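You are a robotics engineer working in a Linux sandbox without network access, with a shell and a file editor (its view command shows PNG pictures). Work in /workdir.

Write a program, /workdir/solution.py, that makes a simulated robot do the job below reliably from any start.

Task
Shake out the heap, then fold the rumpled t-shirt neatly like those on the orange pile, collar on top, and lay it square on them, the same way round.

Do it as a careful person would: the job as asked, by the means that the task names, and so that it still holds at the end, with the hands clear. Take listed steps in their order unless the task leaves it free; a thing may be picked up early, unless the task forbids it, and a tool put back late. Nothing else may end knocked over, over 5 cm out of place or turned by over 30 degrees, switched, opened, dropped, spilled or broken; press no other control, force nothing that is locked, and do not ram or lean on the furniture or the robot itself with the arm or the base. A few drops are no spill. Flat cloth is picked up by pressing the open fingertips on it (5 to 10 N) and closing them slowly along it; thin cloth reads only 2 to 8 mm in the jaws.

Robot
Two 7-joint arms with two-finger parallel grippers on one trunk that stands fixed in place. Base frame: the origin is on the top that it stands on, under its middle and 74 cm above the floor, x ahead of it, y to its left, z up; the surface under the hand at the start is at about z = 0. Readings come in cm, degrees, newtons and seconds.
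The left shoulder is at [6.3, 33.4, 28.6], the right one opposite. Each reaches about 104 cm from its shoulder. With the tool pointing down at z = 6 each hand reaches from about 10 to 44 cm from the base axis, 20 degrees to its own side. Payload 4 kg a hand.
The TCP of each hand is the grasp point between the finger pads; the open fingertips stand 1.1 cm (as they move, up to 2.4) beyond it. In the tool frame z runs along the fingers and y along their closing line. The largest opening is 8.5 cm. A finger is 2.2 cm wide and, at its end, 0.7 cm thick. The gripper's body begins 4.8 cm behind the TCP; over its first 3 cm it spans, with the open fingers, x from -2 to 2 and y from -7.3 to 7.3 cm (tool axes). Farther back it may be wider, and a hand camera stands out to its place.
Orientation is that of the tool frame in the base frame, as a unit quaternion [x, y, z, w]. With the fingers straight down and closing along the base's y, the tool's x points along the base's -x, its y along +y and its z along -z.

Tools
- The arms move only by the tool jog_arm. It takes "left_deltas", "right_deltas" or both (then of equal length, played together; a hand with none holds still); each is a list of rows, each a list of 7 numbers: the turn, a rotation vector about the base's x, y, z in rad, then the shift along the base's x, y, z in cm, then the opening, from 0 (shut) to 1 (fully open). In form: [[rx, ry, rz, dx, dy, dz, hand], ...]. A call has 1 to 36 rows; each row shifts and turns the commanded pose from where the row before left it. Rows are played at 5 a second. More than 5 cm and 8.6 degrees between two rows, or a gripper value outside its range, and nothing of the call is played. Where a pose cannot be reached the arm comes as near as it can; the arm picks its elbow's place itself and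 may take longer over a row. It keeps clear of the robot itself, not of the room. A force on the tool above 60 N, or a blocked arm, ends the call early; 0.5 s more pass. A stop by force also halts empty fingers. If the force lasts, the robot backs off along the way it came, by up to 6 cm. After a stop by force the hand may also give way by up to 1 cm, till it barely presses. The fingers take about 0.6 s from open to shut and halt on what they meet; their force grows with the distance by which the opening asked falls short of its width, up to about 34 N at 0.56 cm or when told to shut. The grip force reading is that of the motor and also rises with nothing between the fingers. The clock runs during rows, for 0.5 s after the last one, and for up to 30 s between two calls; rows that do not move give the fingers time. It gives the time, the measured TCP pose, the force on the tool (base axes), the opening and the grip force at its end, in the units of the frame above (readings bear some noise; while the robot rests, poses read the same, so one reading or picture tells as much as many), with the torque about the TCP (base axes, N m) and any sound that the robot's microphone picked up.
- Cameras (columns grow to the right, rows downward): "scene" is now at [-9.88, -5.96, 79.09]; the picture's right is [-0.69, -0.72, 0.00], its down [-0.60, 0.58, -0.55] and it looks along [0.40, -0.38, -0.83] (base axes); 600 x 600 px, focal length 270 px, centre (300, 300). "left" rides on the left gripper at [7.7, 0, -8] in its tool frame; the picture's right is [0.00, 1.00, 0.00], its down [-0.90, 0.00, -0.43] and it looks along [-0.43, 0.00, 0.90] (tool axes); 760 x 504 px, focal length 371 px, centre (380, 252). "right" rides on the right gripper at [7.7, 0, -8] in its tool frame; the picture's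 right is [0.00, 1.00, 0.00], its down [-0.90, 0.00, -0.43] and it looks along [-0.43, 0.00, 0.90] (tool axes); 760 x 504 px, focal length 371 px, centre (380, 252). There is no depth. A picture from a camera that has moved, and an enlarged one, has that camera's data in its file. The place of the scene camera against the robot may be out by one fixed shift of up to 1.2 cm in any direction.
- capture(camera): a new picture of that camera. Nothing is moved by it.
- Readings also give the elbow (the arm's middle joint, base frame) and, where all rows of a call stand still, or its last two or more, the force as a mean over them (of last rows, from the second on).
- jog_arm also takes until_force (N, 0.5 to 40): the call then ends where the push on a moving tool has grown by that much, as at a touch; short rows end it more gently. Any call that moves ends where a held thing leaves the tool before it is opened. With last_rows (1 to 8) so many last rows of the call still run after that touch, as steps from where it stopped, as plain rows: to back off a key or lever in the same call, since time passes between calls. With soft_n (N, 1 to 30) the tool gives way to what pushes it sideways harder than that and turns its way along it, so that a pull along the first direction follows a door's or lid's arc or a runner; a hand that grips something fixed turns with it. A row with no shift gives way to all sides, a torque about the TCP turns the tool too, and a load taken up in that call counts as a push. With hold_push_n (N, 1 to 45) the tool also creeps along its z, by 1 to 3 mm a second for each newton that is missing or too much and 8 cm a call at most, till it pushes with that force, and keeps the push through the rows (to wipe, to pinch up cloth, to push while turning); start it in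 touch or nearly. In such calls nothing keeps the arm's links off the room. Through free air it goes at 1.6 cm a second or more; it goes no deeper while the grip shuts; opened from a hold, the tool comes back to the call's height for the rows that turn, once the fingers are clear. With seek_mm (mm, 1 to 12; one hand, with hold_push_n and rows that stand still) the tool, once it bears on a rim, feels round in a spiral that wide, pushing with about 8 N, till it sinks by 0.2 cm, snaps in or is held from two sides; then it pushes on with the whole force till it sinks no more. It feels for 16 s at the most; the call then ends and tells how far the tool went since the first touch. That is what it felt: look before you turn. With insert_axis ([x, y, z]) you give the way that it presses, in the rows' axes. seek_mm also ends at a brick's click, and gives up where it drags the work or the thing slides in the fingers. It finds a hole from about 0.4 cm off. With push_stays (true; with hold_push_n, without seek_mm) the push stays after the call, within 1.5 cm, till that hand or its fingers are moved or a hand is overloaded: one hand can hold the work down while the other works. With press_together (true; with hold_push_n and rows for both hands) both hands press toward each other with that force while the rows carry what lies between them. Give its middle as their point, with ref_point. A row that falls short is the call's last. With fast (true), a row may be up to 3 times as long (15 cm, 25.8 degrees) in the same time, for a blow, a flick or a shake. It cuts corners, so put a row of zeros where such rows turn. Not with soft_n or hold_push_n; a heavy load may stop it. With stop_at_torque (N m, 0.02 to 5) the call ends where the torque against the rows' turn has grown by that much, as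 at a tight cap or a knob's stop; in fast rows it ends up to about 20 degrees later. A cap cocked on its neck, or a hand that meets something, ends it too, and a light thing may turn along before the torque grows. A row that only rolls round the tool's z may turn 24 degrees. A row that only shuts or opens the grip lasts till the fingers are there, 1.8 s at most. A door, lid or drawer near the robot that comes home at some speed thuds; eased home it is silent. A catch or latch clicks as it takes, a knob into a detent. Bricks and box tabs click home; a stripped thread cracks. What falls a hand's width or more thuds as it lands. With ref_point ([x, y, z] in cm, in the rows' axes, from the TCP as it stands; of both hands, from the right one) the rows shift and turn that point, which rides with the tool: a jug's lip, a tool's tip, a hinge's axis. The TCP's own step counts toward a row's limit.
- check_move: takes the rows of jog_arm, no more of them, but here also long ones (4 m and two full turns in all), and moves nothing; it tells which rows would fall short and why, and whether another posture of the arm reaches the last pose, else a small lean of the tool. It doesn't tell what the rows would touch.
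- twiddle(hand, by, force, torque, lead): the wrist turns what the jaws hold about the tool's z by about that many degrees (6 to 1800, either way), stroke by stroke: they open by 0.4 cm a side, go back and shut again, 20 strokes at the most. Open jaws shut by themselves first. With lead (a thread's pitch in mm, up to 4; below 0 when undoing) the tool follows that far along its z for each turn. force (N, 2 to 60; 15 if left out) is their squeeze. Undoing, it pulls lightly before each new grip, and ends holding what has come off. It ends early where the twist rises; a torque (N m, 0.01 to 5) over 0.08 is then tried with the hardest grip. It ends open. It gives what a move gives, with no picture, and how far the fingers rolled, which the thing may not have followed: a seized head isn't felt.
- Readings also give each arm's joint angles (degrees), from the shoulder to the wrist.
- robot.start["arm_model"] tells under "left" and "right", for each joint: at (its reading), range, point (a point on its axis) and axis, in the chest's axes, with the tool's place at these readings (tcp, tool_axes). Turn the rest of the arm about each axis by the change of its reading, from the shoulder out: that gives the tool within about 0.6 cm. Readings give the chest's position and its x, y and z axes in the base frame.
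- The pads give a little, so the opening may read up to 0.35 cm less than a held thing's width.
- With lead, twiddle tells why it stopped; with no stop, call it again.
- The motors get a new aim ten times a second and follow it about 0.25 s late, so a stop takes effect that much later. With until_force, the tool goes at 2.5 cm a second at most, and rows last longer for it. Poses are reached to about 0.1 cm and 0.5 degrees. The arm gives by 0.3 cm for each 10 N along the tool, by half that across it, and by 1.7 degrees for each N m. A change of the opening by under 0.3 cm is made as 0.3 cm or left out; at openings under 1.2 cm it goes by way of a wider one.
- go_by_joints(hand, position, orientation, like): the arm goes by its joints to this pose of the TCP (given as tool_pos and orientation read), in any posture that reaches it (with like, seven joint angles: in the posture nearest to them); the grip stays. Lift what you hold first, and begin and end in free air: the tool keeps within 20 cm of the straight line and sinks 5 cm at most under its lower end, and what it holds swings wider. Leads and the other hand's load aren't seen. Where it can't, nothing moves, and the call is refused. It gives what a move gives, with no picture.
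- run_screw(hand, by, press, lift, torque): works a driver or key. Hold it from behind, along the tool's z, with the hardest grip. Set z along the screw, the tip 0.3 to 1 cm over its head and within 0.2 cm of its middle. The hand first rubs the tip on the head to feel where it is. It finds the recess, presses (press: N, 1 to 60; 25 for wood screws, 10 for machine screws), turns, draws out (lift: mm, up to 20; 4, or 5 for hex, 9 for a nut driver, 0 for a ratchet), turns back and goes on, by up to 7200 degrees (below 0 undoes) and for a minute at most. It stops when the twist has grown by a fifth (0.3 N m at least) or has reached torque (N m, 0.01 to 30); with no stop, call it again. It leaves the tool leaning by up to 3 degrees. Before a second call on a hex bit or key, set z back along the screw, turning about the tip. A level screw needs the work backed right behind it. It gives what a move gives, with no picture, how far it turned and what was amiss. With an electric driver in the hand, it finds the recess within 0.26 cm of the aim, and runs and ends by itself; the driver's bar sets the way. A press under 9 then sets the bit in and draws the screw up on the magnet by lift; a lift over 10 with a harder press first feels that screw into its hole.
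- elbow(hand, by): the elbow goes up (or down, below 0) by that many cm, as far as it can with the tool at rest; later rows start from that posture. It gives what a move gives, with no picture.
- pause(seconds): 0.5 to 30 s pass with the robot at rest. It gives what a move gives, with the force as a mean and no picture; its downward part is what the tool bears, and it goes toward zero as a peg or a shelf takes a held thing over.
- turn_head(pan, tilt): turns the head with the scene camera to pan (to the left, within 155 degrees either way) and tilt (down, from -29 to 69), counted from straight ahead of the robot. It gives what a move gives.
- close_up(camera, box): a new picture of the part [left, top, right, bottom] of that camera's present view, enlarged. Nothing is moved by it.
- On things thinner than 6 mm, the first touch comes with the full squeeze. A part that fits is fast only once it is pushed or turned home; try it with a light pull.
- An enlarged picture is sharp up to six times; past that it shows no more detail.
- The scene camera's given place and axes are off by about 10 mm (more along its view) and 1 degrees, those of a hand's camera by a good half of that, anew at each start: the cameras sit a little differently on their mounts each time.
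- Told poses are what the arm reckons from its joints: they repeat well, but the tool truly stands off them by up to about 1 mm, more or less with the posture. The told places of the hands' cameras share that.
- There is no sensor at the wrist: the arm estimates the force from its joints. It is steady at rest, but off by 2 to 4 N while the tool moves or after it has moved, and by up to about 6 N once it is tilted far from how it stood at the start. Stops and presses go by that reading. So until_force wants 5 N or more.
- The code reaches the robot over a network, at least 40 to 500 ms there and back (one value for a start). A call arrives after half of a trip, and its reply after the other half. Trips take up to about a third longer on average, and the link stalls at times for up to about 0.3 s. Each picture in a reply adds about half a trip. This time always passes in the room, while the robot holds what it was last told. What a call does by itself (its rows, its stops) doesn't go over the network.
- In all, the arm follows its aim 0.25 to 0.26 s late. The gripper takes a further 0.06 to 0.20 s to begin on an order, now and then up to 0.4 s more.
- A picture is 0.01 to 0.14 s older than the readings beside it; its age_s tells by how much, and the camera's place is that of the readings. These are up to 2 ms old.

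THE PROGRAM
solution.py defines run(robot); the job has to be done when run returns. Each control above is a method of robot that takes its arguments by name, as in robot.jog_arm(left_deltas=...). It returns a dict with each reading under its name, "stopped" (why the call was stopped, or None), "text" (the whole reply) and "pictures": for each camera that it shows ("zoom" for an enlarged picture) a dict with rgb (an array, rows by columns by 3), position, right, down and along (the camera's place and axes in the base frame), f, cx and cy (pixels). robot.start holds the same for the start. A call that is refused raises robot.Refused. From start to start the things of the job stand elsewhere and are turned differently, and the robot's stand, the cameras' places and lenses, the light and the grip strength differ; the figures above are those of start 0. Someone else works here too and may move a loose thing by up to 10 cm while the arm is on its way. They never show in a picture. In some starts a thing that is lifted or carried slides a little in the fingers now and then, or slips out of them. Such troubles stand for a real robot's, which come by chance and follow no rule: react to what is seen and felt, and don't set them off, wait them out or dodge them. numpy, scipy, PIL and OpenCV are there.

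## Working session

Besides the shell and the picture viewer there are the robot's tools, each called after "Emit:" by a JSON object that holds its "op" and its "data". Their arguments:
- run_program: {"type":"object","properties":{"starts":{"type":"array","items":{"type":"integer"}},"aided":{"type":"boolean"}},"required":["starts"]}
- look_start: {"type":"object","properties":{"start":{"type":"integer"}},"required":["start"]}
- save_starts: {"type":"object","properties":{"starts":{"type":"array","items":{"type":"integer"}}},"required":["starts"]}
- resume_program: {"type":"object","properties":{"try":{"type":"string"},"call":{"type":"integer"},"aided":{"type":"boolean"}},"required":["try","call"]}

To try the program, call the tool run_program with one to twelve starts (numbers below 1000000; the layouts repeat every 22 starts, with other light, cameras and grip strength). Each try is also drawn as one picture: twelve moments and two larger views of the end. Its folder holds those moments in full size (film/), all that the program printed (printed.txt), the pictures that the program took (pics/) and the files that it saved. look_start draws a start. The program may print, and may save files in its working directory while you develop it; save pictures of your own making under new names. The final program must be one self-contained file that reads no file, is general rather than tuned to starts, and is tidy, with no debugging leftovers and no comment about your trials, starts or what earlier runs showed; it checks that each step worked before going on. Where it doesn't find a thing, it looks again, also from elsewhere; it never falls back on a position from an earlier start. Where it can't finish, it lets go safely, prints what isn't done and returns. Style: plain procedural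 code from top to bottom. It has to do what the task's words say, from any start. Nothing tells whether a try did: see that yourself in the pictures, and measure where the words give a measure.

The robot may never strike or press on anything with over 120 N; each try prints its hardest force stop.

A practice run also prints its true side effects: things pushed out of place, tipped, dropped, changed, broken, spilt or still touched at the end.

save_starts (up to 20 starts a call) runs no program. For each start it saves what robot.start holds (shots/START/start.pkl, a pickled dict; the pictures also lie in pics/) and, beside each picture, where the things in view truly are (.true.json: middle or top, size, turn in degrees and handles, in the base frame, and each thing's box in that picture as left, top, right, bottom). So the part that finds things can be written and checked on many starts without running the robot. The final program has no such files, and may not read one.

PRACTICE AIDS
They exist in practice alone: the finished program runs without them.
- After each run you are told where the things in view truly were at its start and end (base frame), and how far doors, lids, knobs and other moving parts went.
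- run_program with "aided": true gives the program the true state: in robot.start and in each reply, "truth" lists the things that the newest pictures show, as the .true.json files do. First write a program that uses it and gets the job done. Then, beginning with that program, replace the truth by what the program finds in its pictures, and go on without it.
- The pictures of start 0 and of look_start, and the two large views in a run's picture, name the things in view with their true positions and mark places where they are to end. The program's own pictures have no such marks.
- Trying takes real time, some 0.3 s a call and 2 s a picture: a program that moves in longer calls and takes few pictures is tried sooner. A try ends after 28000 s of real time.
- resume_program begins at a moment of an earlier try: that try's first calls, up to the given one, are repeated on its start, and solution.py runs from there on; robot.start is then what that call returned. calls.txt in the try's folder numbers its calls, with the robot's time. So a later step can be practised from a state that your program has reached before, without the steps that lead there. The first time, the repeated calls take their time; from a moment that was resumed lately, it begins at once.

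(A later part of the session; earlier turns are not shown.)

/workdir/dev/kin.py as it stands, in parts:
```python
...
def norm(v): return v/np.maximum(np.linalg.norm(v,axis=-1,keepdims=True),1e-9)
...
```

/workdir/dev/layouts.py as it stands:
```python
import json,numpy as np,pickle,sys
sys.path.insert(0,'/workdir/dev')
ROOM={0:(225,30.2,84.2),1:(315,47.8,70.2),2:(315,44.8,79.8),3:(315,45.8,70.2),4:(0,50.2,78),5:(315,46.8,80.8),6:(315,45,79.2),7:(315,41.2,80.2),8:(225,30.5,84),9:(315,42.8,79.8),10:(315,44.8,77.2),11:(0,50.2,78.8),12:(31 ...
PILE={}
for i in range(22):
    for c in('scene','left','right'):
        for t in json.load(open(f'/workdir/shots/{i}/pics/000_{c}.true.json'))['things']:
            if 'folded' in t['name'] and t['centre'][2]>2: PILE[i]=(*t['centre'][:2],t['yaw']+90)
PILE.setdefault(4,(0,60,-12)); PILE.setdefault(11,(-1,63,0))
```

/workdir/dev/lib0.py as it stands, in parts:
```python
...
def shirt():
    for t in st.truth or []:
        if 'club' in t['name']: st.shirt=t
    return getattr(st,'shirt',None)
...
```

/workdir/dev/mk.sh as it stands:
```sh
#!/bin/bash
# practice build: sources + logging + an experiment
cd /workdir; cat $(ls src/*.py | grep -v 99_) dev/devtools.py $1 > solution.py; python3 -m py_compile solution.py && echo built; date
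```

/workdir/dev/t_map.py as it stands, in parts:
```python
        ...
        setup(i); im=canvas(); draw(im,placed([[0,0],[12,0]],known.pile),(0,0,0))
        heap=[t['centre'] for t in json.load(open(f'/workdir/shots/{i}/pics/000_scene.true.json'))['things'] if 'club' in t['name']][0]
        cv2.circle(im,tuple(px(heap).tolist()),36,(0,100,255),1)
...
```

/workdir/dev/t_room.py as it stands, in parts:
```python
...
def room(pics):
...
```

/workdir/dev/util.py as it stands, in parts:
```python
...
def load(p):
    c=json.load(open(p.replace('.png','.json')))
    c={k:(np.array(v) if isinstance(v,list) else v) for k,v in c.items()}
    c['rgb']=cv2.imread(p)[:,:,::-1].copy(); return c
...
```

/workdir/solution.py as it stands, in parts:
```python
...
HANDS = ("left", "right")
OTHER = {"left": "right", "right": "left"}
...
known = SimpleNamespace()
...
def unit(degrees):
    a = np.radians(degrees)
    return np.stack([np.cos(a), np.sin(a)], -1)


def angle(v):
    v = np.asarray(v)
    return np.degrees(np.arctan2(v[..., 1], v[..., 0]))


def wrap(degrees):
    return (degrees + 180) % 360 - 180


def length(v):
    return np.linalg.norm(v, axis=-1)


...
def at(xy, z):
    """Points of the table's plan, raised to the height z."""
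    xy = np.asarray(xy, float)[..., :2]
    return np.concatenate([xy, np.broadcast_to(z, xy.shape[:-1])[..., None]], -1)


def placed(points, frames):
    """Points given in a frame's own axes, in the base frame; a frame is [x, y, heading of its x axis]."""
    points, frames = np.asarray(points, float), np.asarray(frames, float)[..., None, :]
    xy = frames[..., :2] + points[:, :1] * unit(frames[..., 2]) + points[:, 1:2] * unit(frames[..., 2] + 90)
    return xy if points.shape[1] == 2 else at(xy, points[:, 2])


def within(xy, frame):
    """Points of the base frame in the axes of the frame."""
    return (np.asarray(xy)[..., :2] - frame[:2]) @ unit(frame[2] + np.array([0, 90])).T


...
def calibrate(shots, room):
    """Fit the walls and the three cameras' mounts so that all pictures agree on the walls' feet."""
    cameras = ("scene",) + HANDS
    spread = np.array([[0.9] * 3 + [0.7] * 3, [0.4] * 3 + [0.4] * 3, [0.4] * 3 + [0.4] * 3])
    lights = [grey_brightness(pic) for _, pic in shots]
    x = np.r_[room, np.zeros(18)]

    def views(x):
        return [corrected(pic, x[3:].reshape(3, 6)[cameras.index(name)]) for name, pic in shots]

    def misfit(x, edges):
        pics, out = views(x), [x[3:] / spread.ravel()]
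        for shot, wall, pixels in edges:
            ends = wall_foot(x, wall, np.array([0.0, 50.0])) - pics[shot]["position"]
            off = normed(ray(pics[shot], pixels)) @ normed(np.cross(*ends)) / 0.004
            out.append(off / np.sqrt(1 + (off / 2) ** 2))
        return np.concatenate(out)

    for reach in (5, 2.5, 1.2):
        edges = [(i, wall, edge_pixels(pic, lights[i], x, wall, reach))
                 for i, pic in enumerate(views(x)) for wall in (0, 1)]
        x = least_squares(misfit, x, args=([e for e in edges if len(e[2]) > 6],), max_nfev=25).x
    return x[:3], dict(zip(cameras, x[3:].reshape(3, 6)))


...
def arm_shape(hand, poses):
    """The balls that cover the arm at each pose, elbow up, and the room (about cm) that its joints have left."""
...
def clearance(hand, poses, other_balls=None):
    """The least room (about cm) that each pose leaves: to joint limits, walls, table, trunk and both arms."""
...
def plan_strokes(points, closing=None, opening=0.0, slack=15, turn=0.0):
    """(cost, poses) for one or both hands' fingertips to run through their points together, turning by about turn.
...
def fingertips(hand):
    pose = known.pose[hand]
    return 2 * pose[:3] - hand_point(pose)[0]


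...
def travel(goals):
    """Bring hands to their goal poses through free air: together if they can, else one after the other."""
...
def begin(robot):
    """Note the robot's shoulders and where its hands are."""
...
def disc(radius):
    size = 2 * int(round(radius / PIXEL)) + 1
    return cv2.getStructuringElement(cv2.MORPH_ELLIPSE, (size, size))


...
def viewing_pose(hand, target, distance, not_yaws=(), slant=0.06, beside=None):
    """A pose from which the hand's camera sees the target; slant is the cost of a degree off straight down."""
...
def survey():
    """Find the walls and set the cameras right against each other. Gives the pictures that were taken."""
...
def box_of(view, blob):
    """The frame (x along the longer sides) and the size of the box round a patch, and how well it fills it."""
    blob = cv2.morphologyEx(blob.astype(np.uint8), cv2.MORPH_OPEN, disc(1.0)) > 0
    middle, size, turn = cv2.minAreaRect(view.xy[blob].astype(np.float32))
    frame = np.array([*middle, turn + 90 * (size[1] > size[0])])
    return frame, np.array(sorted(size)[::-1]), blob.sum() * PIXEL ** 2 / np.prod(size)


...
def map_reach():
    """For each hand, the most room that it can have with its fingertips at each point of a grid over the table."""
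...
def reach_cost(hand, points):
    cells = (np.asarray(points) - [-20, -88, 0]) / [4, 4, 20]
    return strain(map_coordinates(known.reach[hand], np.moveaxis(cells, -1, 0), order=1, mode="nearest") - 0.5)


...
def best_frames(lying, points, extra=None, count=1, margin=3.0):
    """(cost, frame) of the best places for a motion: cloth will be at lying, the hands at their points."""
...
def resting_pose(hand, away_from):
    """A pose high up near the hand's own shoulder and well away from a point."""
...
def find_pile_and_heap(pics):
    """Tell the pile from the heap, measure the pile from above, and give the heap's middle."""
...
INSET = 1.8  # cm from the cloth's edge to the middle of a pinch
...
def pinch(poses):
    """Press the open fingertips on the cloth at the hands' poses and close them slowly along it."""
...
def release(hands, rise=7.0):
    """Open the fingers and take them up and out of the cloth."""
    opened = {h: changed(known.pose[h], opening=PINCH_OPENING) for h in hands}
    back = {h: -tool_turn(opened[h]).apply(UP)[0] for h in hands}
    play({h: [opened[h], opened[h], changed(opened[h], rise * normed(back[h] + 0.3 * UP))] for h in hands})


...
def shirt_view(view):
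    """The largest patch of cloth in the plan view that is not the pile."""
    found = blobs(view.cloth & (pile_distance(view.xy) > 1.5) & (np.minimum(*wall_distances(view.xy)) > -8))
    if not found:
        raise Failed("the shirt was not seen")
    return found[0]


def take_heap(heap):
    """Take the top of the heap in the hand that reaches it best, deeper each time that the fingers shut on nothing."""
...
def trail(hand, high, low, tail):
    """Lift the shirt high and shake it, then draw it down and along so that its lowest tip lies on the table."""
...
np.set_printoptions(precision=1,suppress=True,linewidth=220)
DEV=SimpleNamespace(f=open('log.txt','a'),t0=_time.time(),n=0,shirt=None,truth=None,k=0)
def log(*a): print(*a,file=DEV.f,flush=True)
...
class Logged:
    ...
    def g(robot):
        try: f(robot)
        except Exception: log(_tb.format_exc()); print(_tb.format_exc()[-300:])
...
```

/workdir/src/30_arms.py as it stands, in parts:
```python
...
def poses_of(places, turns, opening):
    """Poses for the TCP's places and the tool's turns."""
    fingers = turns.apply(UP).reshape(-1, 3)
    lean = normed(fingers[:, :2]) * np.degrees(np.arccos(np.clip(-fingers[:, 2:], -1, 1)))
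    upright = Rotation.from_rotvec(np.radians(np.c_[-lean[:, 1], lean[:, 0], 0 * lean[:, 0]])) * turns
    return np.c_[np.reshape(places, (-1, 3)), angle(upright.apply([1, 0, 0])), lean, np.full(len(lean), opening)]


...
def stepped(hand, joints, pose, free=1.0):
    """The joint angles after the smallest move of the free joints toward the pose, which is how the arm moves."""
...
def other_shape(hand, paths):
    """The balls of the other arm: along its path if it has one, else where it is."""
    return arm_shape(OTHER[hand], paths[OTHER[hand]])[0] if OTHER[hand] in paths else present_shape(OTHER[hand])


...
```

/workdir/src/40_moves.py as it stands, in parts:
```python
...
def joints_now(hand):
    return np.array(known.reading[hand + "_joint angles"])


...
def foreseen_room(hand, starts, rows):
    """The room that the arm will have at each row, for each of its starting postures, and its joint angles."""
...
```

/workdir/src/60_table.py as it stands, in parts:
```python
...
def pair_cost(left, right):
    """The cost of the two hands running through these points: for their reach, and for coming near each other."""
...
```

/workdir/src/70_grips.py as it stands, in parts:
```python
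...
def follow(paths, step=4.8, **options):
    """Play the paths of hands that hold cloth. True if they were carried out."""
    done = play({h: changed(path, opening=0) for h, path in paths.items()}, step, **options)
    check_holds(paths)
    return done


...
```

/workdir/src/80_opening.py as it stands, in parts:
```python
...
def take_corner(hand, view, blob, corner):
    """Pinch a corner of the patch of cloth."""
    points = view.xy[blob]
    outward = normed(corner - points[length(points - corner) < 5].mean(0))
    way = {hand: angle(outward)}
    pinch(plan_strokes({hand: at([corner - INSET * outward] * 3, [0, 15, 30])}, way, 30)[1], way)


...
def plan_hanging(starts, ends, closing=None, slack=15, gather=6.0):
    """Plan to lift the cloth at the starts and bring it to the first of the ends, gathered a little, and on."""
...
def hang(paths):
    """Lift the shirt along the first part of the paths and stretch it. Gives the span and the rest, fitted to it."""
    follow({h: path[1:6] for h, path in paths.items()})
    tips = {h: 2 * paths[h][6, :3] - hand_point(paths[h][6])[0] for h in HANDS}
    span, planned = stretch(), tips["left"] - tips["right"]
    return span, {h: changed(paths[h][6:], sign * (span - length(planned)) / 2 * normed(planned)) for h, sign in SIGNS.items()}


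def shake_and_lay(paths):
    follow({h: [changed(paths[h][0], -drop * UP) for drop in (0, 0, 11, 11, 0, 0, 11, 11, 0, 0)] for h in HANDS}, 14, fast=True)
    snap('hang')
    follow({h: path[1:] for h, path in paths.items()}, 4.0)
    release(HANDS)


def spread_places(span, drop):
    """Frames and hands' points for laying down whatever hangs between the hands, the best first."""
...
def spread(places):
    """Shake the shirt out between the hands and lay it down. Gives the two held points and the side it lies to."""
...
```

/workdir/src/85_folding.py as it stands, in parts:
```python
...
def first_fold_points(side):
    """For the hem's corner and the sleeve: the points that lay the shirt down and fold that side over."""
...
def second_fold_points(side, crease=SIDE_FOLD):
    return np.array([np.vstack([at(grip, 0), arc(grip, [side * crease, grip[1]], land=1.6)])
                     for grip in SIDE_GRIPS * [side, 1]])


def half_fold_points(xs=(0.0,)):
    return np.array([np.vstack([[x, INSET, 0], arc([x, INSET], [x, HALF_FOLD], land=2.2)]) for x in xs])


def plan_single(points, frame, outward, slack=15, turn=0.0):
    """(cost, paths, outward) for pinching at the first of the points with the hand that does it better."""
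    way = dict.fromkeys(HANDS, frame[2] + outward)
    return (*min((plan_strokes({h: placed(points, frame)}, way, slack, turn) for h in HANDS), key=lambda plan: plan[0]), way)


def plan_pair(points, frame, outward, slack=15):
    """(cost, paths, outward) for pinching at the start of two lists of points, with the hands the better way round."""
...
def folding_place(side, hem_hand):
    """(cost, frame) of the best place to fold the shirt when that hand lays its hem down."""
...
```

View /tmp/m.png

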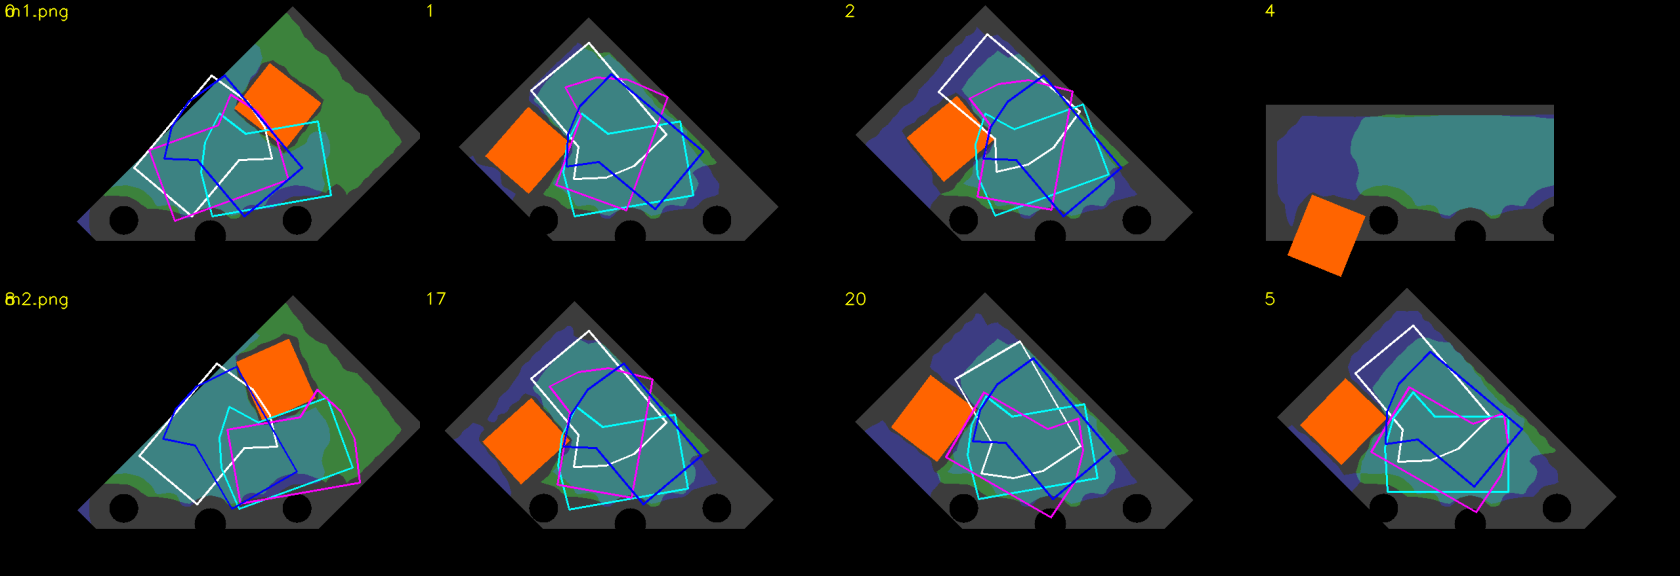

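```bash
cd /workdir && cat > dev/fakebot.py <<'EOF'
# kinematic stand-in for catching plain bugs before a real try (exec'd after solution.py)
import pickle
class Bot:
    Refused=RuntimeError
    def __init__(s,i):
        s.start=pickle.load(open(f'/workdir/shots/{i}/start.pkl','rb')); s.r={k:v for k,v in s.start.items() if k!='pictures'}; s.low=(9,None); s.resets=0
    def jog_arm(s,**k):
        r=s.r=dict(s.r); r['stopped']='force' if 'until_force' in k else None; r['text']=''
        n=len(k.get('left_deltas',k.get('right_deltas',[]))); assert 0<n<=36
        for i in range(n):
            P={}
            for h in HANDS:
                if h+'_deltas' in k:
                    row=k[h+'_deltas'][i]; lim=3 if k.get('fast') else 1
                    assert np.linalg.norm(row[3:6])<=5*lim and np.degrees(np.linalg.norm(row[:3]))<=8.6*lim,row
                    r[h+'_tool_pos']=list(np.add(r[h+'_tool_pos'],row[3:6])); r[h+'_orientation']=list((Rotation.from_rotvec(row[:3])*Rotation.from_quat(r[h+'_orientation'])).as_quat()); r[h+'_width']=max(row[6]*8.5,0.25)
                P[h]=poses_of(r[h+'_tool_pos'],Rotation.from_quat(r[h+'_orientation']),r[h+'_width'])[0]
                j=np.array([r[h+'_joint angles']])
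                for _ in range(3): j=stepped(h,j,P[h])
                r[h+'_joint angles']=list(j[0])
            for h in HANDS:
                c=clearance(h,P[h],arm_shape(OTHER[h],P[OTHER[h]],np.array(r[OTHER[h]+'_joint angles']))[0],np.array(r[h+'_joint angles']))[0]
                if c<s.low[0] and h+'_deltas' in k: s.low=(round(c,1),h,P[h].round(),np.round(r[h+'_joint angles']))
        r['time']=round(r['time']+0.5+0.2*n,1)
        return r
    def go_by_joints(s,hand,position,orientation,like):
        s.r=dict(s.r); s.r[hand+'_joint angles']=like; s.r['time']+=2; s.resets+=1; return s.r
    def elbow(s,hand,by):
        s.r=dict(s.r); j=np.array([s.r[hand+'_joint angles']]); s.r['time']+=1.5; s.resets+=1
        for _ in range(12):
            j[0,2]-=np.sign(j[0,2])*min(max(abs(j[0,2])-20,0),6); j=stepped(hand,j,known.pose[hand],np.arange(7)!=2)
        s.r[hand+'_joint angles']=list(j[0]); return s.r
EOF
cat > dev/e4.py <<'EOF'
OWN=np.array([[16.9,0.8],[26.2,36.0]])
def pair_frame(h,s,sign):
    """frame of the flat part in which own corners h,s lie at sign*x"""
    o=OWN*[sign,1]; th=angle(s-h)-angle(o[1]-o[0]); f=np.array([0,0,th]); f[:2]=(h+s)/2-placed([o.mean(0)],f)[0]; return f
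def z_points(side,variant):
    if variant==1: return first_fold_points(side)
    grips=SIDE_GRIPS*[-side,1]; toward=unit(angle(grips[1]-grips[0])-90*side)
    return np.array([np.vstack([[at(g+w*toward,z) for w,z in((34,53),(34,34),(18,18),(1,3.5))],arc(g,[-side*SIDE_FOLD,g[1]])[1:]]) for g in grips])
DRAPE=np.array([[-7.45,2.5],[-7.45,42.5]])
def z_place(side,hh,variant):
    if variant==1: return folding_place(side,hh)
    first=z_points(side,variant); first=first if hh=='left' else first[::-1]
    pins=at(DRAPE*[side,1],0)[:,None]; pins=pins if hh=='left' else pins[::-1]
    lying=np.array([[14,0],[14,46],[-11,46],[-24,38],[-16,0]])*[side,1]
    reach=lambda fr: pair_cost(*(placed(p[[0,2,3,-1]],fr) for p in first))+pair_cost(*(placed(p,fr) for p in pins))
    o=[(c+plan_strokes({h:placed(p[::-1],f) for h,p in zip(HANDS,first)},dict.fromkeys(HANDS,f[2]))[0],f) for c,f in best_frames(lying,reach,3,3.0)]
    return min(o,key=lambda x:x[0])
def do_z(part,sign,side,variant,go=True):
    grips=placed(at(SIDE_GRIPS*[sign,1],0),part); out=dict.fromkeys(HANDS,part[2]+(0 if sign>0 else 180)); opts=[]
    for hh in HANDS:
        c,frame=z_place(side,hh,variant); order=(hh,OTHER[hh])
        c2,paths=plan_hanging(dict(zip(order,grips)),{h:placed(p,frame) for h,p in zip(order,z_points(side,variant))},out,15,4)
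        log('  z option',side,hh,round(c),round(c2),frame); opts.append((c+c2,frame,paths,out))
    return min(opts,key=lambda o:o[0])
def run_z(o):
    pinch(o[2],o[3]); span,paths=hang(o[2]); shake_and_lay(paths); return o[1]
def look(frame,name,y=23,z=0.5,size=76,lines=()):
    v=watch(placed([[0,y]],frame)[0],size,z); b=shirt_view(v); dbg(v,name,b,lines=[placed(l,frame) for l in lines]); save_state(); return v,b
def boxed(v,b,frame,y0):
    """frame refitted to the patch's box, with the box's low y edge at y0; and its size"""
    f,s,fill=box_of(v,b); f[2]=frame[2]+wrap((f[2]-frame[2])*4)/4; p=within(v.xy[b],f); lo,hi=np.percentile(p,0.3,axis=0),np.percentile(p,99.7,axis=0)
    f[:2]=placed([[(lo[0]+hi[0])/2,lo[1]-y0]],f)[0]; log('boxed',f,hi-lo,round(fill,2)); return f,hi-lo
def stroke(plan,name):
    log(name,round(plan[0]),list(plan[1])); pinch(plan[1],plan[2]); follow({h:p[1:3] for h,p in plan[1].items()},3.0); snap(name,28)
    follow({h:p[3:] for h,p in plan[1].items()},3.0); release(list(plan[1]))
def pile_points(xs,drop):
    e=-known.pile_size[0]/2+1.2; t=known.pile_top
    return [placed(np.array([[e+w,x,t+z] for w,z in((drop+1.5,drop+3),(drop+1,drop),(0.55*drop+1,0.6*drop),(3,5),(0,1.8))]),known.pile) for x in xs]
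def transfer_one(start,outward,collar,drop,opening):
    """collar: heading toward which the collar side faces once it hangs"""
    end=pile_points([0],drop)[0]; t=wrap(known.pile[2]-collar); top=end[0,2]
    pts=np.vstack([at(start,0),at(start,8),at(start,top),(at(start,top)+end[0])/2,end]); part=np.r_[0,0,0,0.5,np.ones(len(end))]; way=dict.fromkeys(HANDS,outward)
    c,paths=min((plan_strokes({h:pts},way,0,part*tt) for h in HANDS for tt in(t,t-360*np.sign(t))),key=lambda p:p[0]); log('transfer',round(c),list(paths),t)
    pinch(paths,way,opening); follow({h:p[1:3] for h,p in paths.items()},3.5); snap('lifted',22); follow({h:p[3:5] for h,p in paths.items()},3.5); snap('over',22)
    follow({h:p[5:] for h,p in paths.items()},2.5); snap('down',22); release(list(paths))
def transfer_two(frame,y,drop):
    st=placed([[-9,y,0],[9,y,0]],frame); end=pile_points([9,-9],drop); way=dict.fromkeys(HANDS,frame[2]-90)
    c,paths=min((plan_hanging(dict(zip(o,st)),dict(zip(o,end)),way,0,0) for o in(HANDS,HANDS[::-1])),key=lambda p:p[0]); log('transfer2',round(c))
    pinch(paths,way); follow({h:p[1:7] for h,p in paths.items()},3.5); snap('over',22); follow({h:p[7:] for h,p in paths.items()},2.5); snap('down',22); release(HANDS)
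def drape(frame,side):
    st=placed(at(DRAPE*[side,1],0),frame); way=dict.fromkeys(HANDS,frame[2]+(180 if side>0 else 0))
    pts=[np.array([[side*x,y,z] for x,z in((5.5,41),(5,35),(-11.5,21),(-10,18.5),(-1,11.5),(9.7,1.8))]) for y in DRAPE[:,1]]
    order=HANDS if pair_cost(st[:1],st[1:])<pair_cost(st[1:],st[:1]) else HANDS[::-1]; P=dict(zip(order,pts))
    mid=np.array([[[x,23,0]] for x in(-9,9)])
    def reach(fr):
        a,b=(placed(p,fr) for p in mid); return pair_cost(*(placed(P[h][[0,2,5]],fr) for h in HANDS))+np.minimum(pair_cost(a,b),pair_cost(b,a))
    opts=[(*plan_hanging(dict(zip(order,st)),{h:placed(P[h],f) for h in HANDS},way,15,0),c,f) for c,f in best_frames([[-12,0],[12,0],[12,47],[-12,47]],reach,3,5)]
    c,paths,c0,f=min(opts,key=lambda o:o[0]+o[2]); log('drape',round(c),round(c0),f)
    pinch(paths,way); follow({h:p[1:7] for h,p in paths.items()},4.0); follow({h:[known.pose[h]]*3 for h in HANDS}); snap('drapehang')
    follow({h:p[7:9] for h,p in paths.items()},2.5); snap('drapemid'); follow({h:p[9:] for h,p in paths.items()},2.5); release(HANDS)
    return f
STRIP=[[-10.75,0],[10.75,0],[10.75,47],[-10.75,47]]
def fold_rest(frame,side,variant):
    v,b=look(frame,'z',lines=[OUTLINE,STRIP])
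    if variant==1:
        i,j=(0,3) if side>0 else (1,2); f=pair_frame(own(i)[:2],own(j)[:2],side); log('true frame',f,'planned',frame,'off',within(f[:2],frame)); frame=f
        stroke(plan_pair(second_fold_points(side),frame,0 if side>0 else 180),'second')
        v,b=look(frame,'strip',z=0.8,size=64,lines=[STRIP]); frame,s=boxed(v,b,frame,0)
        two=plan_pair(half_fold_points((-7.6,7.6)),frame,-90); log('two-hand half',two[0])
        stroke(two if two[0]<40 and start_no()%2 else plan_single(half_fold_points()[0],frame,-90),'half')
        v,b=look(frame,'package',y=35,z=1.5,size=50,lines=[STRIP]); frame,s=boxed(v,b,frame,0)
        transfer_one(placed([[0,INSET]],frame)[0],frame[2]-90,frame[2]-90,s[1]-2,4.5)
    else:
        frame=drape(frame,side)
        v,b=look(frame,'strip',z=0.8,size=64,lines=[STRIP]); frame,s=boxed(v,b,frame,0); y=s[1]-24.6
        if variant==2: transfer_two(frame,y+1.7,23)
        else: transfer_one(placed([[0,y+1.7]],frame)[0],frame[2]-90,frame[2]+90,23,3.5)
    v=watch(known.pile[:2],50,known.pile_top+1.5); dbg(v,'end'); v=look_down(known.pile[:2],44,known.pile_top+1.5); dbg(v,'endclose',lines=[placed(np.array([[1,1],[1,-1],[-1,-1],[-1,1]])*known.pile_size/2,known.pile)])
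VARIANT={5:1,20:1,1:1,13:1,17:1,7:2,8:2,2:2,0:2,4:3,6:3,3:3}
@guarded
def run(robot):
    begin(Logged(robot)); variant=VARIANT[start_no()]
    shots=survey(); log('room',known.room,'mount',known.mount)
    map_reach()
    heap,close=find_pile_and_heap([p for _,p in shots]); log('pile',known.pile,known.pile_size,known.pile_top,'heap',heap); dbg(close,'pile')
    known.pile_size=np.array([24.4,21.5]); places=spread_places(53,35)
    dbg(watch(known.pile[:2],50,known.pile_top),'pilescene')
    hand=take_heap(heap)
    tip=trail(hand,42,8,28)
    take_tip(OTHER[hand],tip); release([hand]); hand=OTHER[hand]
    for attempt in range(3):
        try:
            tip=trail(hand,60,26,31)
            take_tip(OTHER[hand],tip)
            ends,toward=spread(places)
        except Failed as e:
            log('FAILED',e); release(HANDS); ends=np.array([[30,10],[30,-10.]]); toward=np.zeros(2)
        v=watch(ends.mean(0)+16*toward,84,0.5); b=shirt_view(v); DEV.shirt['ends']=(ends,toward); dbg(v,'spread',b,ends); save_state()
        rim=v.xy[b&~(cv2.erode(b.astype(np.uint8),disc(0.25))>0)]; C=np.array([own(i)[:2] for i in range(4)])
        free=[length(rim-c).min()<2.5 and np.sort(length(C-c))[1]>5 for c in C]; opts=[]
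        for i,j,side in((0,3,-1),(1,2,1)):
            log('pair',i,j,free[i],free[j],length(C[i]-C[j]))
            if free[i] and free[j] and length(C[i]-C[j])>33:
                sign=-int(np.sign((v.xy[b].mean(0)-C[i])@unit(angle(C[j]-C[i])-90)))
                opts.append((do_z(pair_frame(C[i],C[j],sign),sign,side,variant),side))
        if opts and min(o[0][0] for o in opts)<260:
            o,side=min(opts,key=lambda o:o[0][0]); frame=run_z(o); return fold_rest(frame,side,variant)
        k,hand=min(((k,h) for k in range(4) for h in HANDS),key=lambda kh:reach_cost(kh[1],at(C[kh[0]],0)[None])[0]+20*(not free[kh[0]])+3*(kh[0]<2))
        take_corner(hand,v,b,rim[length(rim-C[k]).argmin()])
EOF
cat > dev/t_dry.py <<'EOF'
import os,sys; sys.path.insert(0,'/workdir/dev')
exec(open('/workdir/solution.py').read().replace("open('log.txt','a')","open('/dev/null','a')")); exec(open('/workdir/dev/fakebot.py').read())
from layouts import *
import json,time
def log(*a):
    if not str(a[0]).startswith(('[','  ','stretch','trail','boxed')): print('   ',*a)
def snap(*a): pass
def dbg(*a,**k): pass
def save_state(): pass
def start_no(): return i
def take_tip(hand,expected):
    travel({hand:viewing_pose(hand,at(expected,0),38,{})}); way={hand:angle(expected-fingertips(OTHER[hand])[:2])}
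    pinch(plan_strokes({hand: at([expected] * 3, [0, 15, 30])}, way, 30)[1],way)
def watch(middle,size,z): travel({h: resting_pose(h, at(middle,z), 0.4 * size) for h in HANDS})
def look_down(*a): pass
def look(frame,name,y=23,z=0.5,size=76,lines=()):
    watch(placed([[0,y]],frame)[0],size,z); print('      low',b.low,'resets',b.resets); b.low=(9,None); global FR; FR=frame; return None,None
def boxed(v,b,frame,y0):
    boxed.n+=1
    if variant==1 and boxed.n==2: return np.r_[placed([[0,22.3]],frame)[0],frame[2]],[21,24.5]
    return frame,[21,47]
def own(k): return placed(OWN*[side,1],FR)[k//2]
for i in map(int,sys.argv[1:]):
    b=Bot(i); begin(b); known.room=np.array(ROOM[i%22],float); known.pile=np.array(PILE[i],float); known.pile_size=np.array([24.4,21.5]); known.pile_top=4.1; known.scene=b.start['pictures']['scene']
    known.scene={k:np.array(v) for k,v in known.scene.items()}; boxed.n=0
    if i==4: known.pile=np.array([0.1,54.8,-22])
    if abs(wrap(known.pile[2]-known.room[0]))>90: known.pile[2]+=180
    map_reach(); variant=VARIANT[i]
    heap=[np.array(t['centre'][:2]) for t in json.load(open(f'/workdir/shots/{i}/pics/000_scene.true.json'))['things'] if 'club' in t['name']][0]
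    print(i,'variant',variant); t=time.time()
    try:
        travel({h:viewing_pose(h,at([35,15*SIGNS[h]],0),42,{}) for h in HANDS[:1]}); places=spread_places(53,35)
        hand=take_heap(heap); tip=trail(hand,42,8,28); take_tip(OTHER[hand],tip); release([hand]); hand=OTHER[hand]
        tip=trail(hand,60,26,31); take_tip(OTHER[hand],tip)
        ends,toward=spread(places); watch(ends.mean(0)+16*toward,84,0.5); print('      low',b.low,'resets',b.resets); b.low=(9,None)
        part=np.r_[ends.mean(0)+35*toward,angle(toward)+90]; face=1 if i%2 else -1
        o,side=min(((do_z(part,sign,sign*face,variant),sign*face) for sign in(1,-1)),key=lambda o:o[0][0]); print('    z',round(o[0]),side,o[1])
        fold_rest(run_z(o),side,variant); print('      low',b.low,'resets',b.resets)
    except Exception: print(_tb.format_exc()[-900:])
    print('    cpu',round(time.time()-t,1),'sim',b.r['time'],flush=True)
EOF
dev/mk.sh dev/e4.py; (python3 dev/t_dry.py 5 1 7 0 > /tmp/a.txt 2>&1 & python3 dev/t_dry.py 20 8 4 6 > /tmp/b.txt 2>&1; wait); cat /tmp/a.txt /tmp/b.txt | cut -c1-200
```

```text
built
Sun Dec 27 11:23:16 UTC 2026
5 variant 1
    spread (np.float64(3.853133566895269), array([55.2, -1.4, 40. ]), 1) 22.543620351983563
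      low (np.float64(0.8), 'right', array([ 12.,  11.,  41.,  90., -10.,   0.,   0.]), array([ 87.,  19.,  18.,  65., -15., 100.,  18.])) resets 1
    z 60 1 [ 68.8  30.2 130. ]
      low (np.float64(2.7), 'right', array([ 14.,  17.,  50.,  69., -10.,  17.,   0.]), array([ 86.,  18.,  26.,  53., -25.,  99.,   1.])) resets 2
    true frame [  68.8   30.2 -230. ] planned [ 68.8  30.2 130. ] off [ 0. -0.]
    second 9 ['left', 'right']
      low (np.float64(2.1), 'left', array([  57.,   41.,    3., -140.,    0.,   -0.,    4.]), array([-34.,  56., -44.,  90.,  46.,  53., 114.])) resets 4
    two-hand half 781.2401445074798
    half 1 ['left']
      low (np.float64(1.6), 'left', array([ 37.,   4.,  12., -50.,   0.,   0.,   4.]), array([ 20.,  35., -34., 105.,  25.,  48., -16.])) resets 4
    transfer 2 ['left'] -84.0
      low (np.float64(4.4), 'right', array([ 32., -18.,  22.,  30.,  -0.,  -0.,   4.]), array([ 23.,   6.,  -8., 118.,   1.,  56.,  -1.])) resets 4
    cpu 15.5 sim 133.6
1 variant 1
    spread (np.float64(22.782663370108153), array([55.2, -3.4, 40. ]), 1) 31.72572880991482
      low (np.float64(1.5), 'left', array([ 50.,  42.,  41., -80.,  17.,  10.,   0.]), array([-45.,   9., -47.,  84.,  17.,  73.,  77.])) resets 0
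    z 71 1 [ 66.8  24.2 130. ]
      low (np.float64(1.9), 'right', array([11., 10., 55., 54., -8., 18.,  0.]), array([ 66.,  10., -11.,  53., -11., 101., -25.])) resets 0
    true frame [  66.8   24.2 -230. ] planned [ 66.8  24.2 130. ] off [ 0. -0.]
    second 6 ['left', 'right']
      low (np.float64(2.8), 'right', array([23., 20.,  3., 40., -0., -0.,  4.]), array([ 69.,  51.,  -6.,  81.,   6.,  48., -36.])) resets 2
    two-hand half 490.91298827078595
    half 3 ['left']
Traceback (most recent call last):
  File "/workdir/dev/t_dry.py", line 38, in <module>
    fold_rest(run_z(o),side,variant); print('      low',b.low,'resets',b.resets)
    ~~~~~~~~~^^^^^^^^^^^^^^^^^^^^^^^
  File "<string>", line 1292, in fold_rest
  File "<string>", line 1256, in stroke
  File "<string>", line 904, in pinch
  File "<string>", line 577, in travel
  File "<string>", line 517, in play
  File "<string>", line 509, in safe_rows
Failed: an arm would come too near something

    cpu 13.1 sim 104.1
7 variant 2
    spread (np.float64(30.64781656519534), array([49.2, -1.4, 40. ]), 1) 29.602984559405062
      low (np.float64(1.8), 'left', array([ 68.,  16.,   3., -80.,  16., -39.,   4.]), array([ -1.,  57.,   2.,  86., -69.,  45., 138.])) resets 1
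    z 59 1 [ 56.9  21.2 110. ]
      low (np.float64(1.0), 'right', array([10., 13., 55., 34., -8., 18.,  0.]), array([ 65.,  14., -19.,  48.,  -6., 102., -50.])) resets 3
    drape 13 2 [ 43.8  26.4 150. ]
      low (np.float64(1.6), 'left', array([58., 12.,  3., 20.,  0.,  0.,  4.]), array([ 31.,  51.,  16.,  82., -16.,  49., -30.])) resets 4
    transfer2 70
Traceback (most recent call last):
  File "/workdir/dev/t_dry.py", line 38, in <module>
    fold_rest(run_z(o),side,variant); print('      low',b.low,'resets',b.resets)
    ~~~~~~~~~^^^^^^^^^^^^^^^^^^^^^^^
  File "<string>", line 1298, in fold_rest
  File "<string>", line 1271, in transfer_two
  File "<string>", line 904, in pinch
  File "<string>", line 573, in travel
  File "<string>", line 577, in travel
  File "<string>", line 517, in play
  File "<string>", line 509, in safe_rows
Failed: an arm would come too near something

    cpu 11.4 sim 123.2
0 variant 2
    spread (np.float64(36.8067700632582), array([ 16.8, -10.8, 120. ]), -1) 30.115564779372033
      low (np.float64(0.7), 'right', array([ 56., -12.,  41., 160.,   9.,  -2.,   0.]), array([ -1.,  50., -97.,  51.,  70., 115., 104.])) resets 1
    z 87 1 [  7.2   7.  240. ]
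      low (np.float64(1.1), 'left', array([ 10.,  -0.,  23., -30., -27., -12.,   0.]), array([ 33.,  13., -28., 117., -28.,  57., -13.])) resets 2
    drape 20 11 [ 10.   19.1 230. ]
      low (np.float64(1.8), 'right', array([ 49.,  -7.,   3., -45.,  -0.,  -0.,   4.]), array([ 31.,  46.,  -0.,  94.,   0.,  40., -77.])) resets 2
    transfer2 70
      low (np.float64(1.0), 'right', array([ 43., -19.,  15., -38.,  28.,  30.,   0.]), array([ -21.,   20.,  -23.,  142., -113.,   24.,   72.])) resets 4
    cpu 10.8 sim 135.5
20 variant 1
    spread (np.float64(13.864997408370074), array([10.8, 17. , 80. ]), -1) 30.923364587008773
      low (np.float64(1.4), 'left', array([ 15.,  43.,   3., -10.,   0., -30.,   0.]), array([-42.,  45.,  40., 141., -46.,  47., 135.])) resets 1
    z 98 -1 [ 21.  -14.6 310. ]
      low (np.float64(-5.0), 'right', array([ 47.,  27.,  11., 155.,  -0.,  -0.,   4.]), array([ 55.,  85.,   7., -13.,  -7., 108.,  98.])) resets 3
    true frame [ 21.  -14.6 -50. ] planned [ 21.  -14.6 310. ] off [-0. -0.]
    second 6 ['left', 'right']
      low (np.float64(3.1), 'right', array([13., -1., 11., 25., -9., -4.,  4.]), array([ 56.,  26., -21., 118.,   2.,  44., -51.])) resets 4
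    two-hand half 531.8688895270983
    half 0 ['left']
Traceback (most recent call last):
  File "/workdir/dev/t_dry.py", line 38, in <module>
    fold_rest(run_z(o),side,variant); print('      low',b.low,'resets',b.resets)
    ~~~~~~~~~^^^^^^^^^^^^^^^^^^^^^^^
  File "<string>", line 1292, in fold_rest
  File "<string>", line 1256, in stroke
  File "<string>", line 904, in pinch
  File "<string>", line 577, in travel
  File "<string>", line 517, in play
  File "<string>", line 509, in safe_rows
Failed: an arm would come too near something

    cpu 16.3 sim 112.5
8 variant 2
    spread (np.float64(25.63426580017183), array([ 16.8, -10.8, 120. ]), -1) 19.858494687301565
      low (np.float64(1.1), 'left', array([  5.,  11.,   3.,  20., -28.,  11.,   0.]), array([ 75.,  39.,  15., 132., -43.,  43., -41.])) resets 0
    z 71 1 [  7.2   3.  240. ]
      low (np.float64(1.5), 'left', array([ 14.,  13.,   7., -15., -28., -11.,   0.]), array([ 33.,  31.,   3., 141., -45.,  37.,  28.])) resets 0
    drape 15 3 [ 22.  -15.9 200. ]
  File "/workdir/dev/t_dry.py", line 38, in <module>
    fold_rest(run_z(o),side,variant); print('      low',b.low,'resets',b.resets)
    ~~~~~~~~~^^^^^^^^^^^^^^^^^^^^^^^
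  File "<string>", line 1297, in fold_rest
  File "/workdir/dev/t_dry.py", line 17, in look
    watch(placed([[0,y]],frame)[0],size,z); print('      low',b.low,'resets',b.resets); b.low=(9,None); global FR; FR=frame; return None,None
    ~~~~~^^^^^^^^^^^^^^^^^^^^^^^^^^^^^^^^^
  File "/workdir/dev/t_dry.py", line 14, in watch
    def watch(middle,size,z): travel({h: resting_pose(h, at(middle,z), 0.4 * size) for h in HANDS})
                              ~~~~~~^^^^^^^^^^^^^^^^^^^^^^^^^^^^^^^^^^^^^^^^^^^^^^^^^^^^^^^^^^^^^^^
  File "<string>", line 573, in travel
  File "<string>", line 577, in travel
  File "<string>", line 517, in play
  File "<string>", line 509, in safe_rows
Failed: an arm would come too near something

    cpu 11.4 sim 113.6
4 variant 3
    spread (np.float64(28.43867253335854), array([45.5, 34. , 90. ]), 1) 37.13355547017197
Traceback (most recent call last):
  File "/workdir/dev/t_dry.py", line 35, in <module>
    ends,toward=spread(places); watch(ends.mean(0)+16*toward,84,0.5); print('      low',b.low,'resets',b.resets); b.low=(9,None)
                ~~~~~~^^^^^^^^
  File "<string>", line 1095, in spread
  File "<string>", line 1064, in shake_and_lay
  File "<string>", line 914, in follow
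  File "<string>", line 517, in play
  File "<string>", line 509, in safe_rows
Failed: an arm would come too near something

    cpu 3.7 sim 60.3
6 variant 3
    spread (np.float64(20.582172137780567), array([51.2, -3.4, 40. ]), 1) 24.00844535159041
      low (np.float64(2.4), 'right', array([  8.,   9.,  41.,  75., -20.,   0.,   0.]), array([ 79.,  17.,   9.,  71., -22.,  99.,   2.])) resets 0
    z 65 -1 [ 17.   22.2 230. ]
      low (np.float64(1.0), 'right', array([ 58.,  -1.,  55., 125.,  28.,  11.,   0.]), array([44., 25., 23., 37., -8., 90., 98.])) resets 0
    drape 15 0 [ 58.4  19.8 120. ]
      low (np.float64(3.0), 'right', array([ 43., -13.,  23., 129.,   8.,  -6.,   0.]), array([ 58.,  19.,  30., 102.,   0.,  58.,  99.])) resets 0
    transfer 0 ['left'] 81.0
      low (np.float64(2.4), 'left', array([ 37.,   8.,  10., -60.,   0.,   0.,   0.]), array([ 38.,  29.,  -1., 111.,   0.,  40.,  21.])) resets 1
    cpu 11.0 sim 119.5
```

```bash
cd /workdir && cat >> dev/fakebot.py <<'EOF'
_safe=safe_rows
def safe_rows(rows):
    try: return _safe(rows)
    except Failed:
        for h in rows:
            room,j=foreseen_room(h,joints_now(h),rows); nom=clearance(h,rows[h],other_shape(h,rows))
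            print('   FAIL',h,'room',room[0][:9],'nominal',nom[:9]); print('        pose',rows[h][0],'->',rows[h][-1],'j',j[0,0],j[min(4,len(j)-1),0],'other j',joints_now(OTHER[h]),known.pose[OTHER[h]])
            k=min(3,len(j)-1); print('        alone',clearance(h,rows[h][k],None,j[k]),'joint room',arm_shape(h,rows[h][k],j[k])[1])
        raise
EOF
(python3 dev/t_dry.py 1 7 4 > /tmp/a.txt 2>&1 & python3 dev/t_dry.py 20 8 > /tmp/b.txt 2>&1; wait); cat /tmp/a.txt /tmp/b.txt | grep -A2 -E "FAIL|variant" | grep -v -E "spread|low|--"| cut -c1-300
```

```text
1 variant 1
   FAIL left room [2.2 0.2] nominal [2.2 0.2]
        pose [ 62.4  23.7  14.4 -55.    0.    0.    3.5] -> [ 65.6  23.2  11.4 -50.    0.    0.    3.5] j [  1.6  44.4 -14.9  72.3  11.5  64.7  37.7] [  3.2  50.4 -13.   65.7  11.1  65.   33.8] other j [ 24.5   5.5  -5.7 118.4   0.7  56.1  -0.5] [ 32.  -18.   22.   30.   -0.    0.    3.5]
        alone [0.2] joint room [17.3]
    ~~~~~~~~~^^^^^^^^^^^^^^^^^^^^^^^
  File "<string>", line 1292, in fold_rest
7 variant 2
   FAIL right room [ 0.5 -0.6] nominal [ 0.5 -0.6]
        pose [ 24.4  10.4  11.4 -22.9  -0.6   0.6   3.5] -> [ 24.8  11.5  11.4 -30.    0.    0.    3.5] j [ 75.1  34.4  13.4  98.2 -11.2  48.4 -79.5] [ 77.2  35.9  15.8  95.6 -12.   50.2 -86.5] other j [40.1 39.4  0.  88.1 -2.  62.4 -9.1] [ 40.7   2.3  11.5 -30.   -8.7   5.    3.5]
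        alone [0.9] joint room [16.5]
    ~~~~~~~~~^^^^^^^^^^^^^^^^^^^^^^^
  File "<string>", line 1298, in fold_rest
4 variant 3
   FAIL left room [5.5 3.9 3.5 3.1] nominal [5.5 3.9 3.5 3.1]
        pose [ 39.9  59.7  10.6  53.   26.  -11.2   0. ] -> [ 44.4  59.7   3.2  60.   27.7 -11.5   0. ] j [-58.7  31.3  -1.  116.9 -48.7  37.8  45.7] [-58.8  43.8  -7.1 114.8 -61.4  27.7  50.6] other j [ 73.9  37.7  16.2 100.7  22.9  32.6 -33.8] [40.   8.7 10.8 46.5 25.  -0.   0. ]
        alone [3.1] joint room [10.1]
   FAIL right room [ 1.8 -0.4 -0.3  0.1] nominal [5.9 4.1 3.5 2.9]
        pose [40.   8.7 10.8 46.5 25.   0.   0. ] -> [44.3  8.7  3.4 50.  30.   0.   0. ] j [ 73.9  37.7  16.2 100.7  22.9  32.6 -33.8] [ 75.8  49.1  22.8 101.4  28.8  19.7 -38.8] other j [-58.7  31.3  -1.  116.9 -48.7  37.8  45.7] [ 39.9  59.7  10.6  53.   26.  -11.2   0. ]
        alone [0.1] joint room [14.5]
20 variant 1
   FAIL left room [ 1.5 -1.9 -4.6 -5.9] nominal [ 1.5 -1.9 -4.6 -5.9]
        pose [ 22.1   0.3  11.4 -45.9   0.7   2.8   3.5] -> [ 22.2 -13.6  11.4 -50.    0.    0.    3.5] j [ 54.4  26.1 -14.4 115.4  12.   42.2 -30.7] [ 61.   37.9 -15.5  92.6  12.2  51.2 -31.1] other j [ 35.1   5.5  -5.1 118.4   0.6  56.1 -80.4] [ 29.  -13.7  22.  -40.   -0.    0.    3.5]
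        alone [7.2] joint room [17.5]
    ~~~~~~~~~^^^^^^^^^^^^^^^^^^^^^^^
  File "<string>", line 1292, in fold_rest
8 variant 2
   FAIL right room [ 1.4  0.2 -0.6 -1.  -0.8 -1.9 -4.3 -5.4] nominal [ 2.1  0.8 -0.3 -0.9 -0.9 -1.9 -4.3 -5.4]
        pose [ 40.8 -20.7  35.1  63.3  14.   25.8   3.5] -> [39.4  6.8 45.  50.  28.9 34.5  3.5] j [  7.3  -3.9   9.1 109.5 -28.7  63.3  75.7] [ 16.7  -6.7 -10.4 106.2 -23.8  47.6  39.4] other j [ 62.9  17.6   4.1 102.5  -1.4  60.    1.6] [ 26.   -1.7  22.  -60.   -0.   -0.    3.5]
        alone [-1.] joint room [12.4]
    ~~~~~~~~~^^^^^^^^^^^^^^^^^^^^^^^
  File "<string>", line 1297, in fold_rest
```

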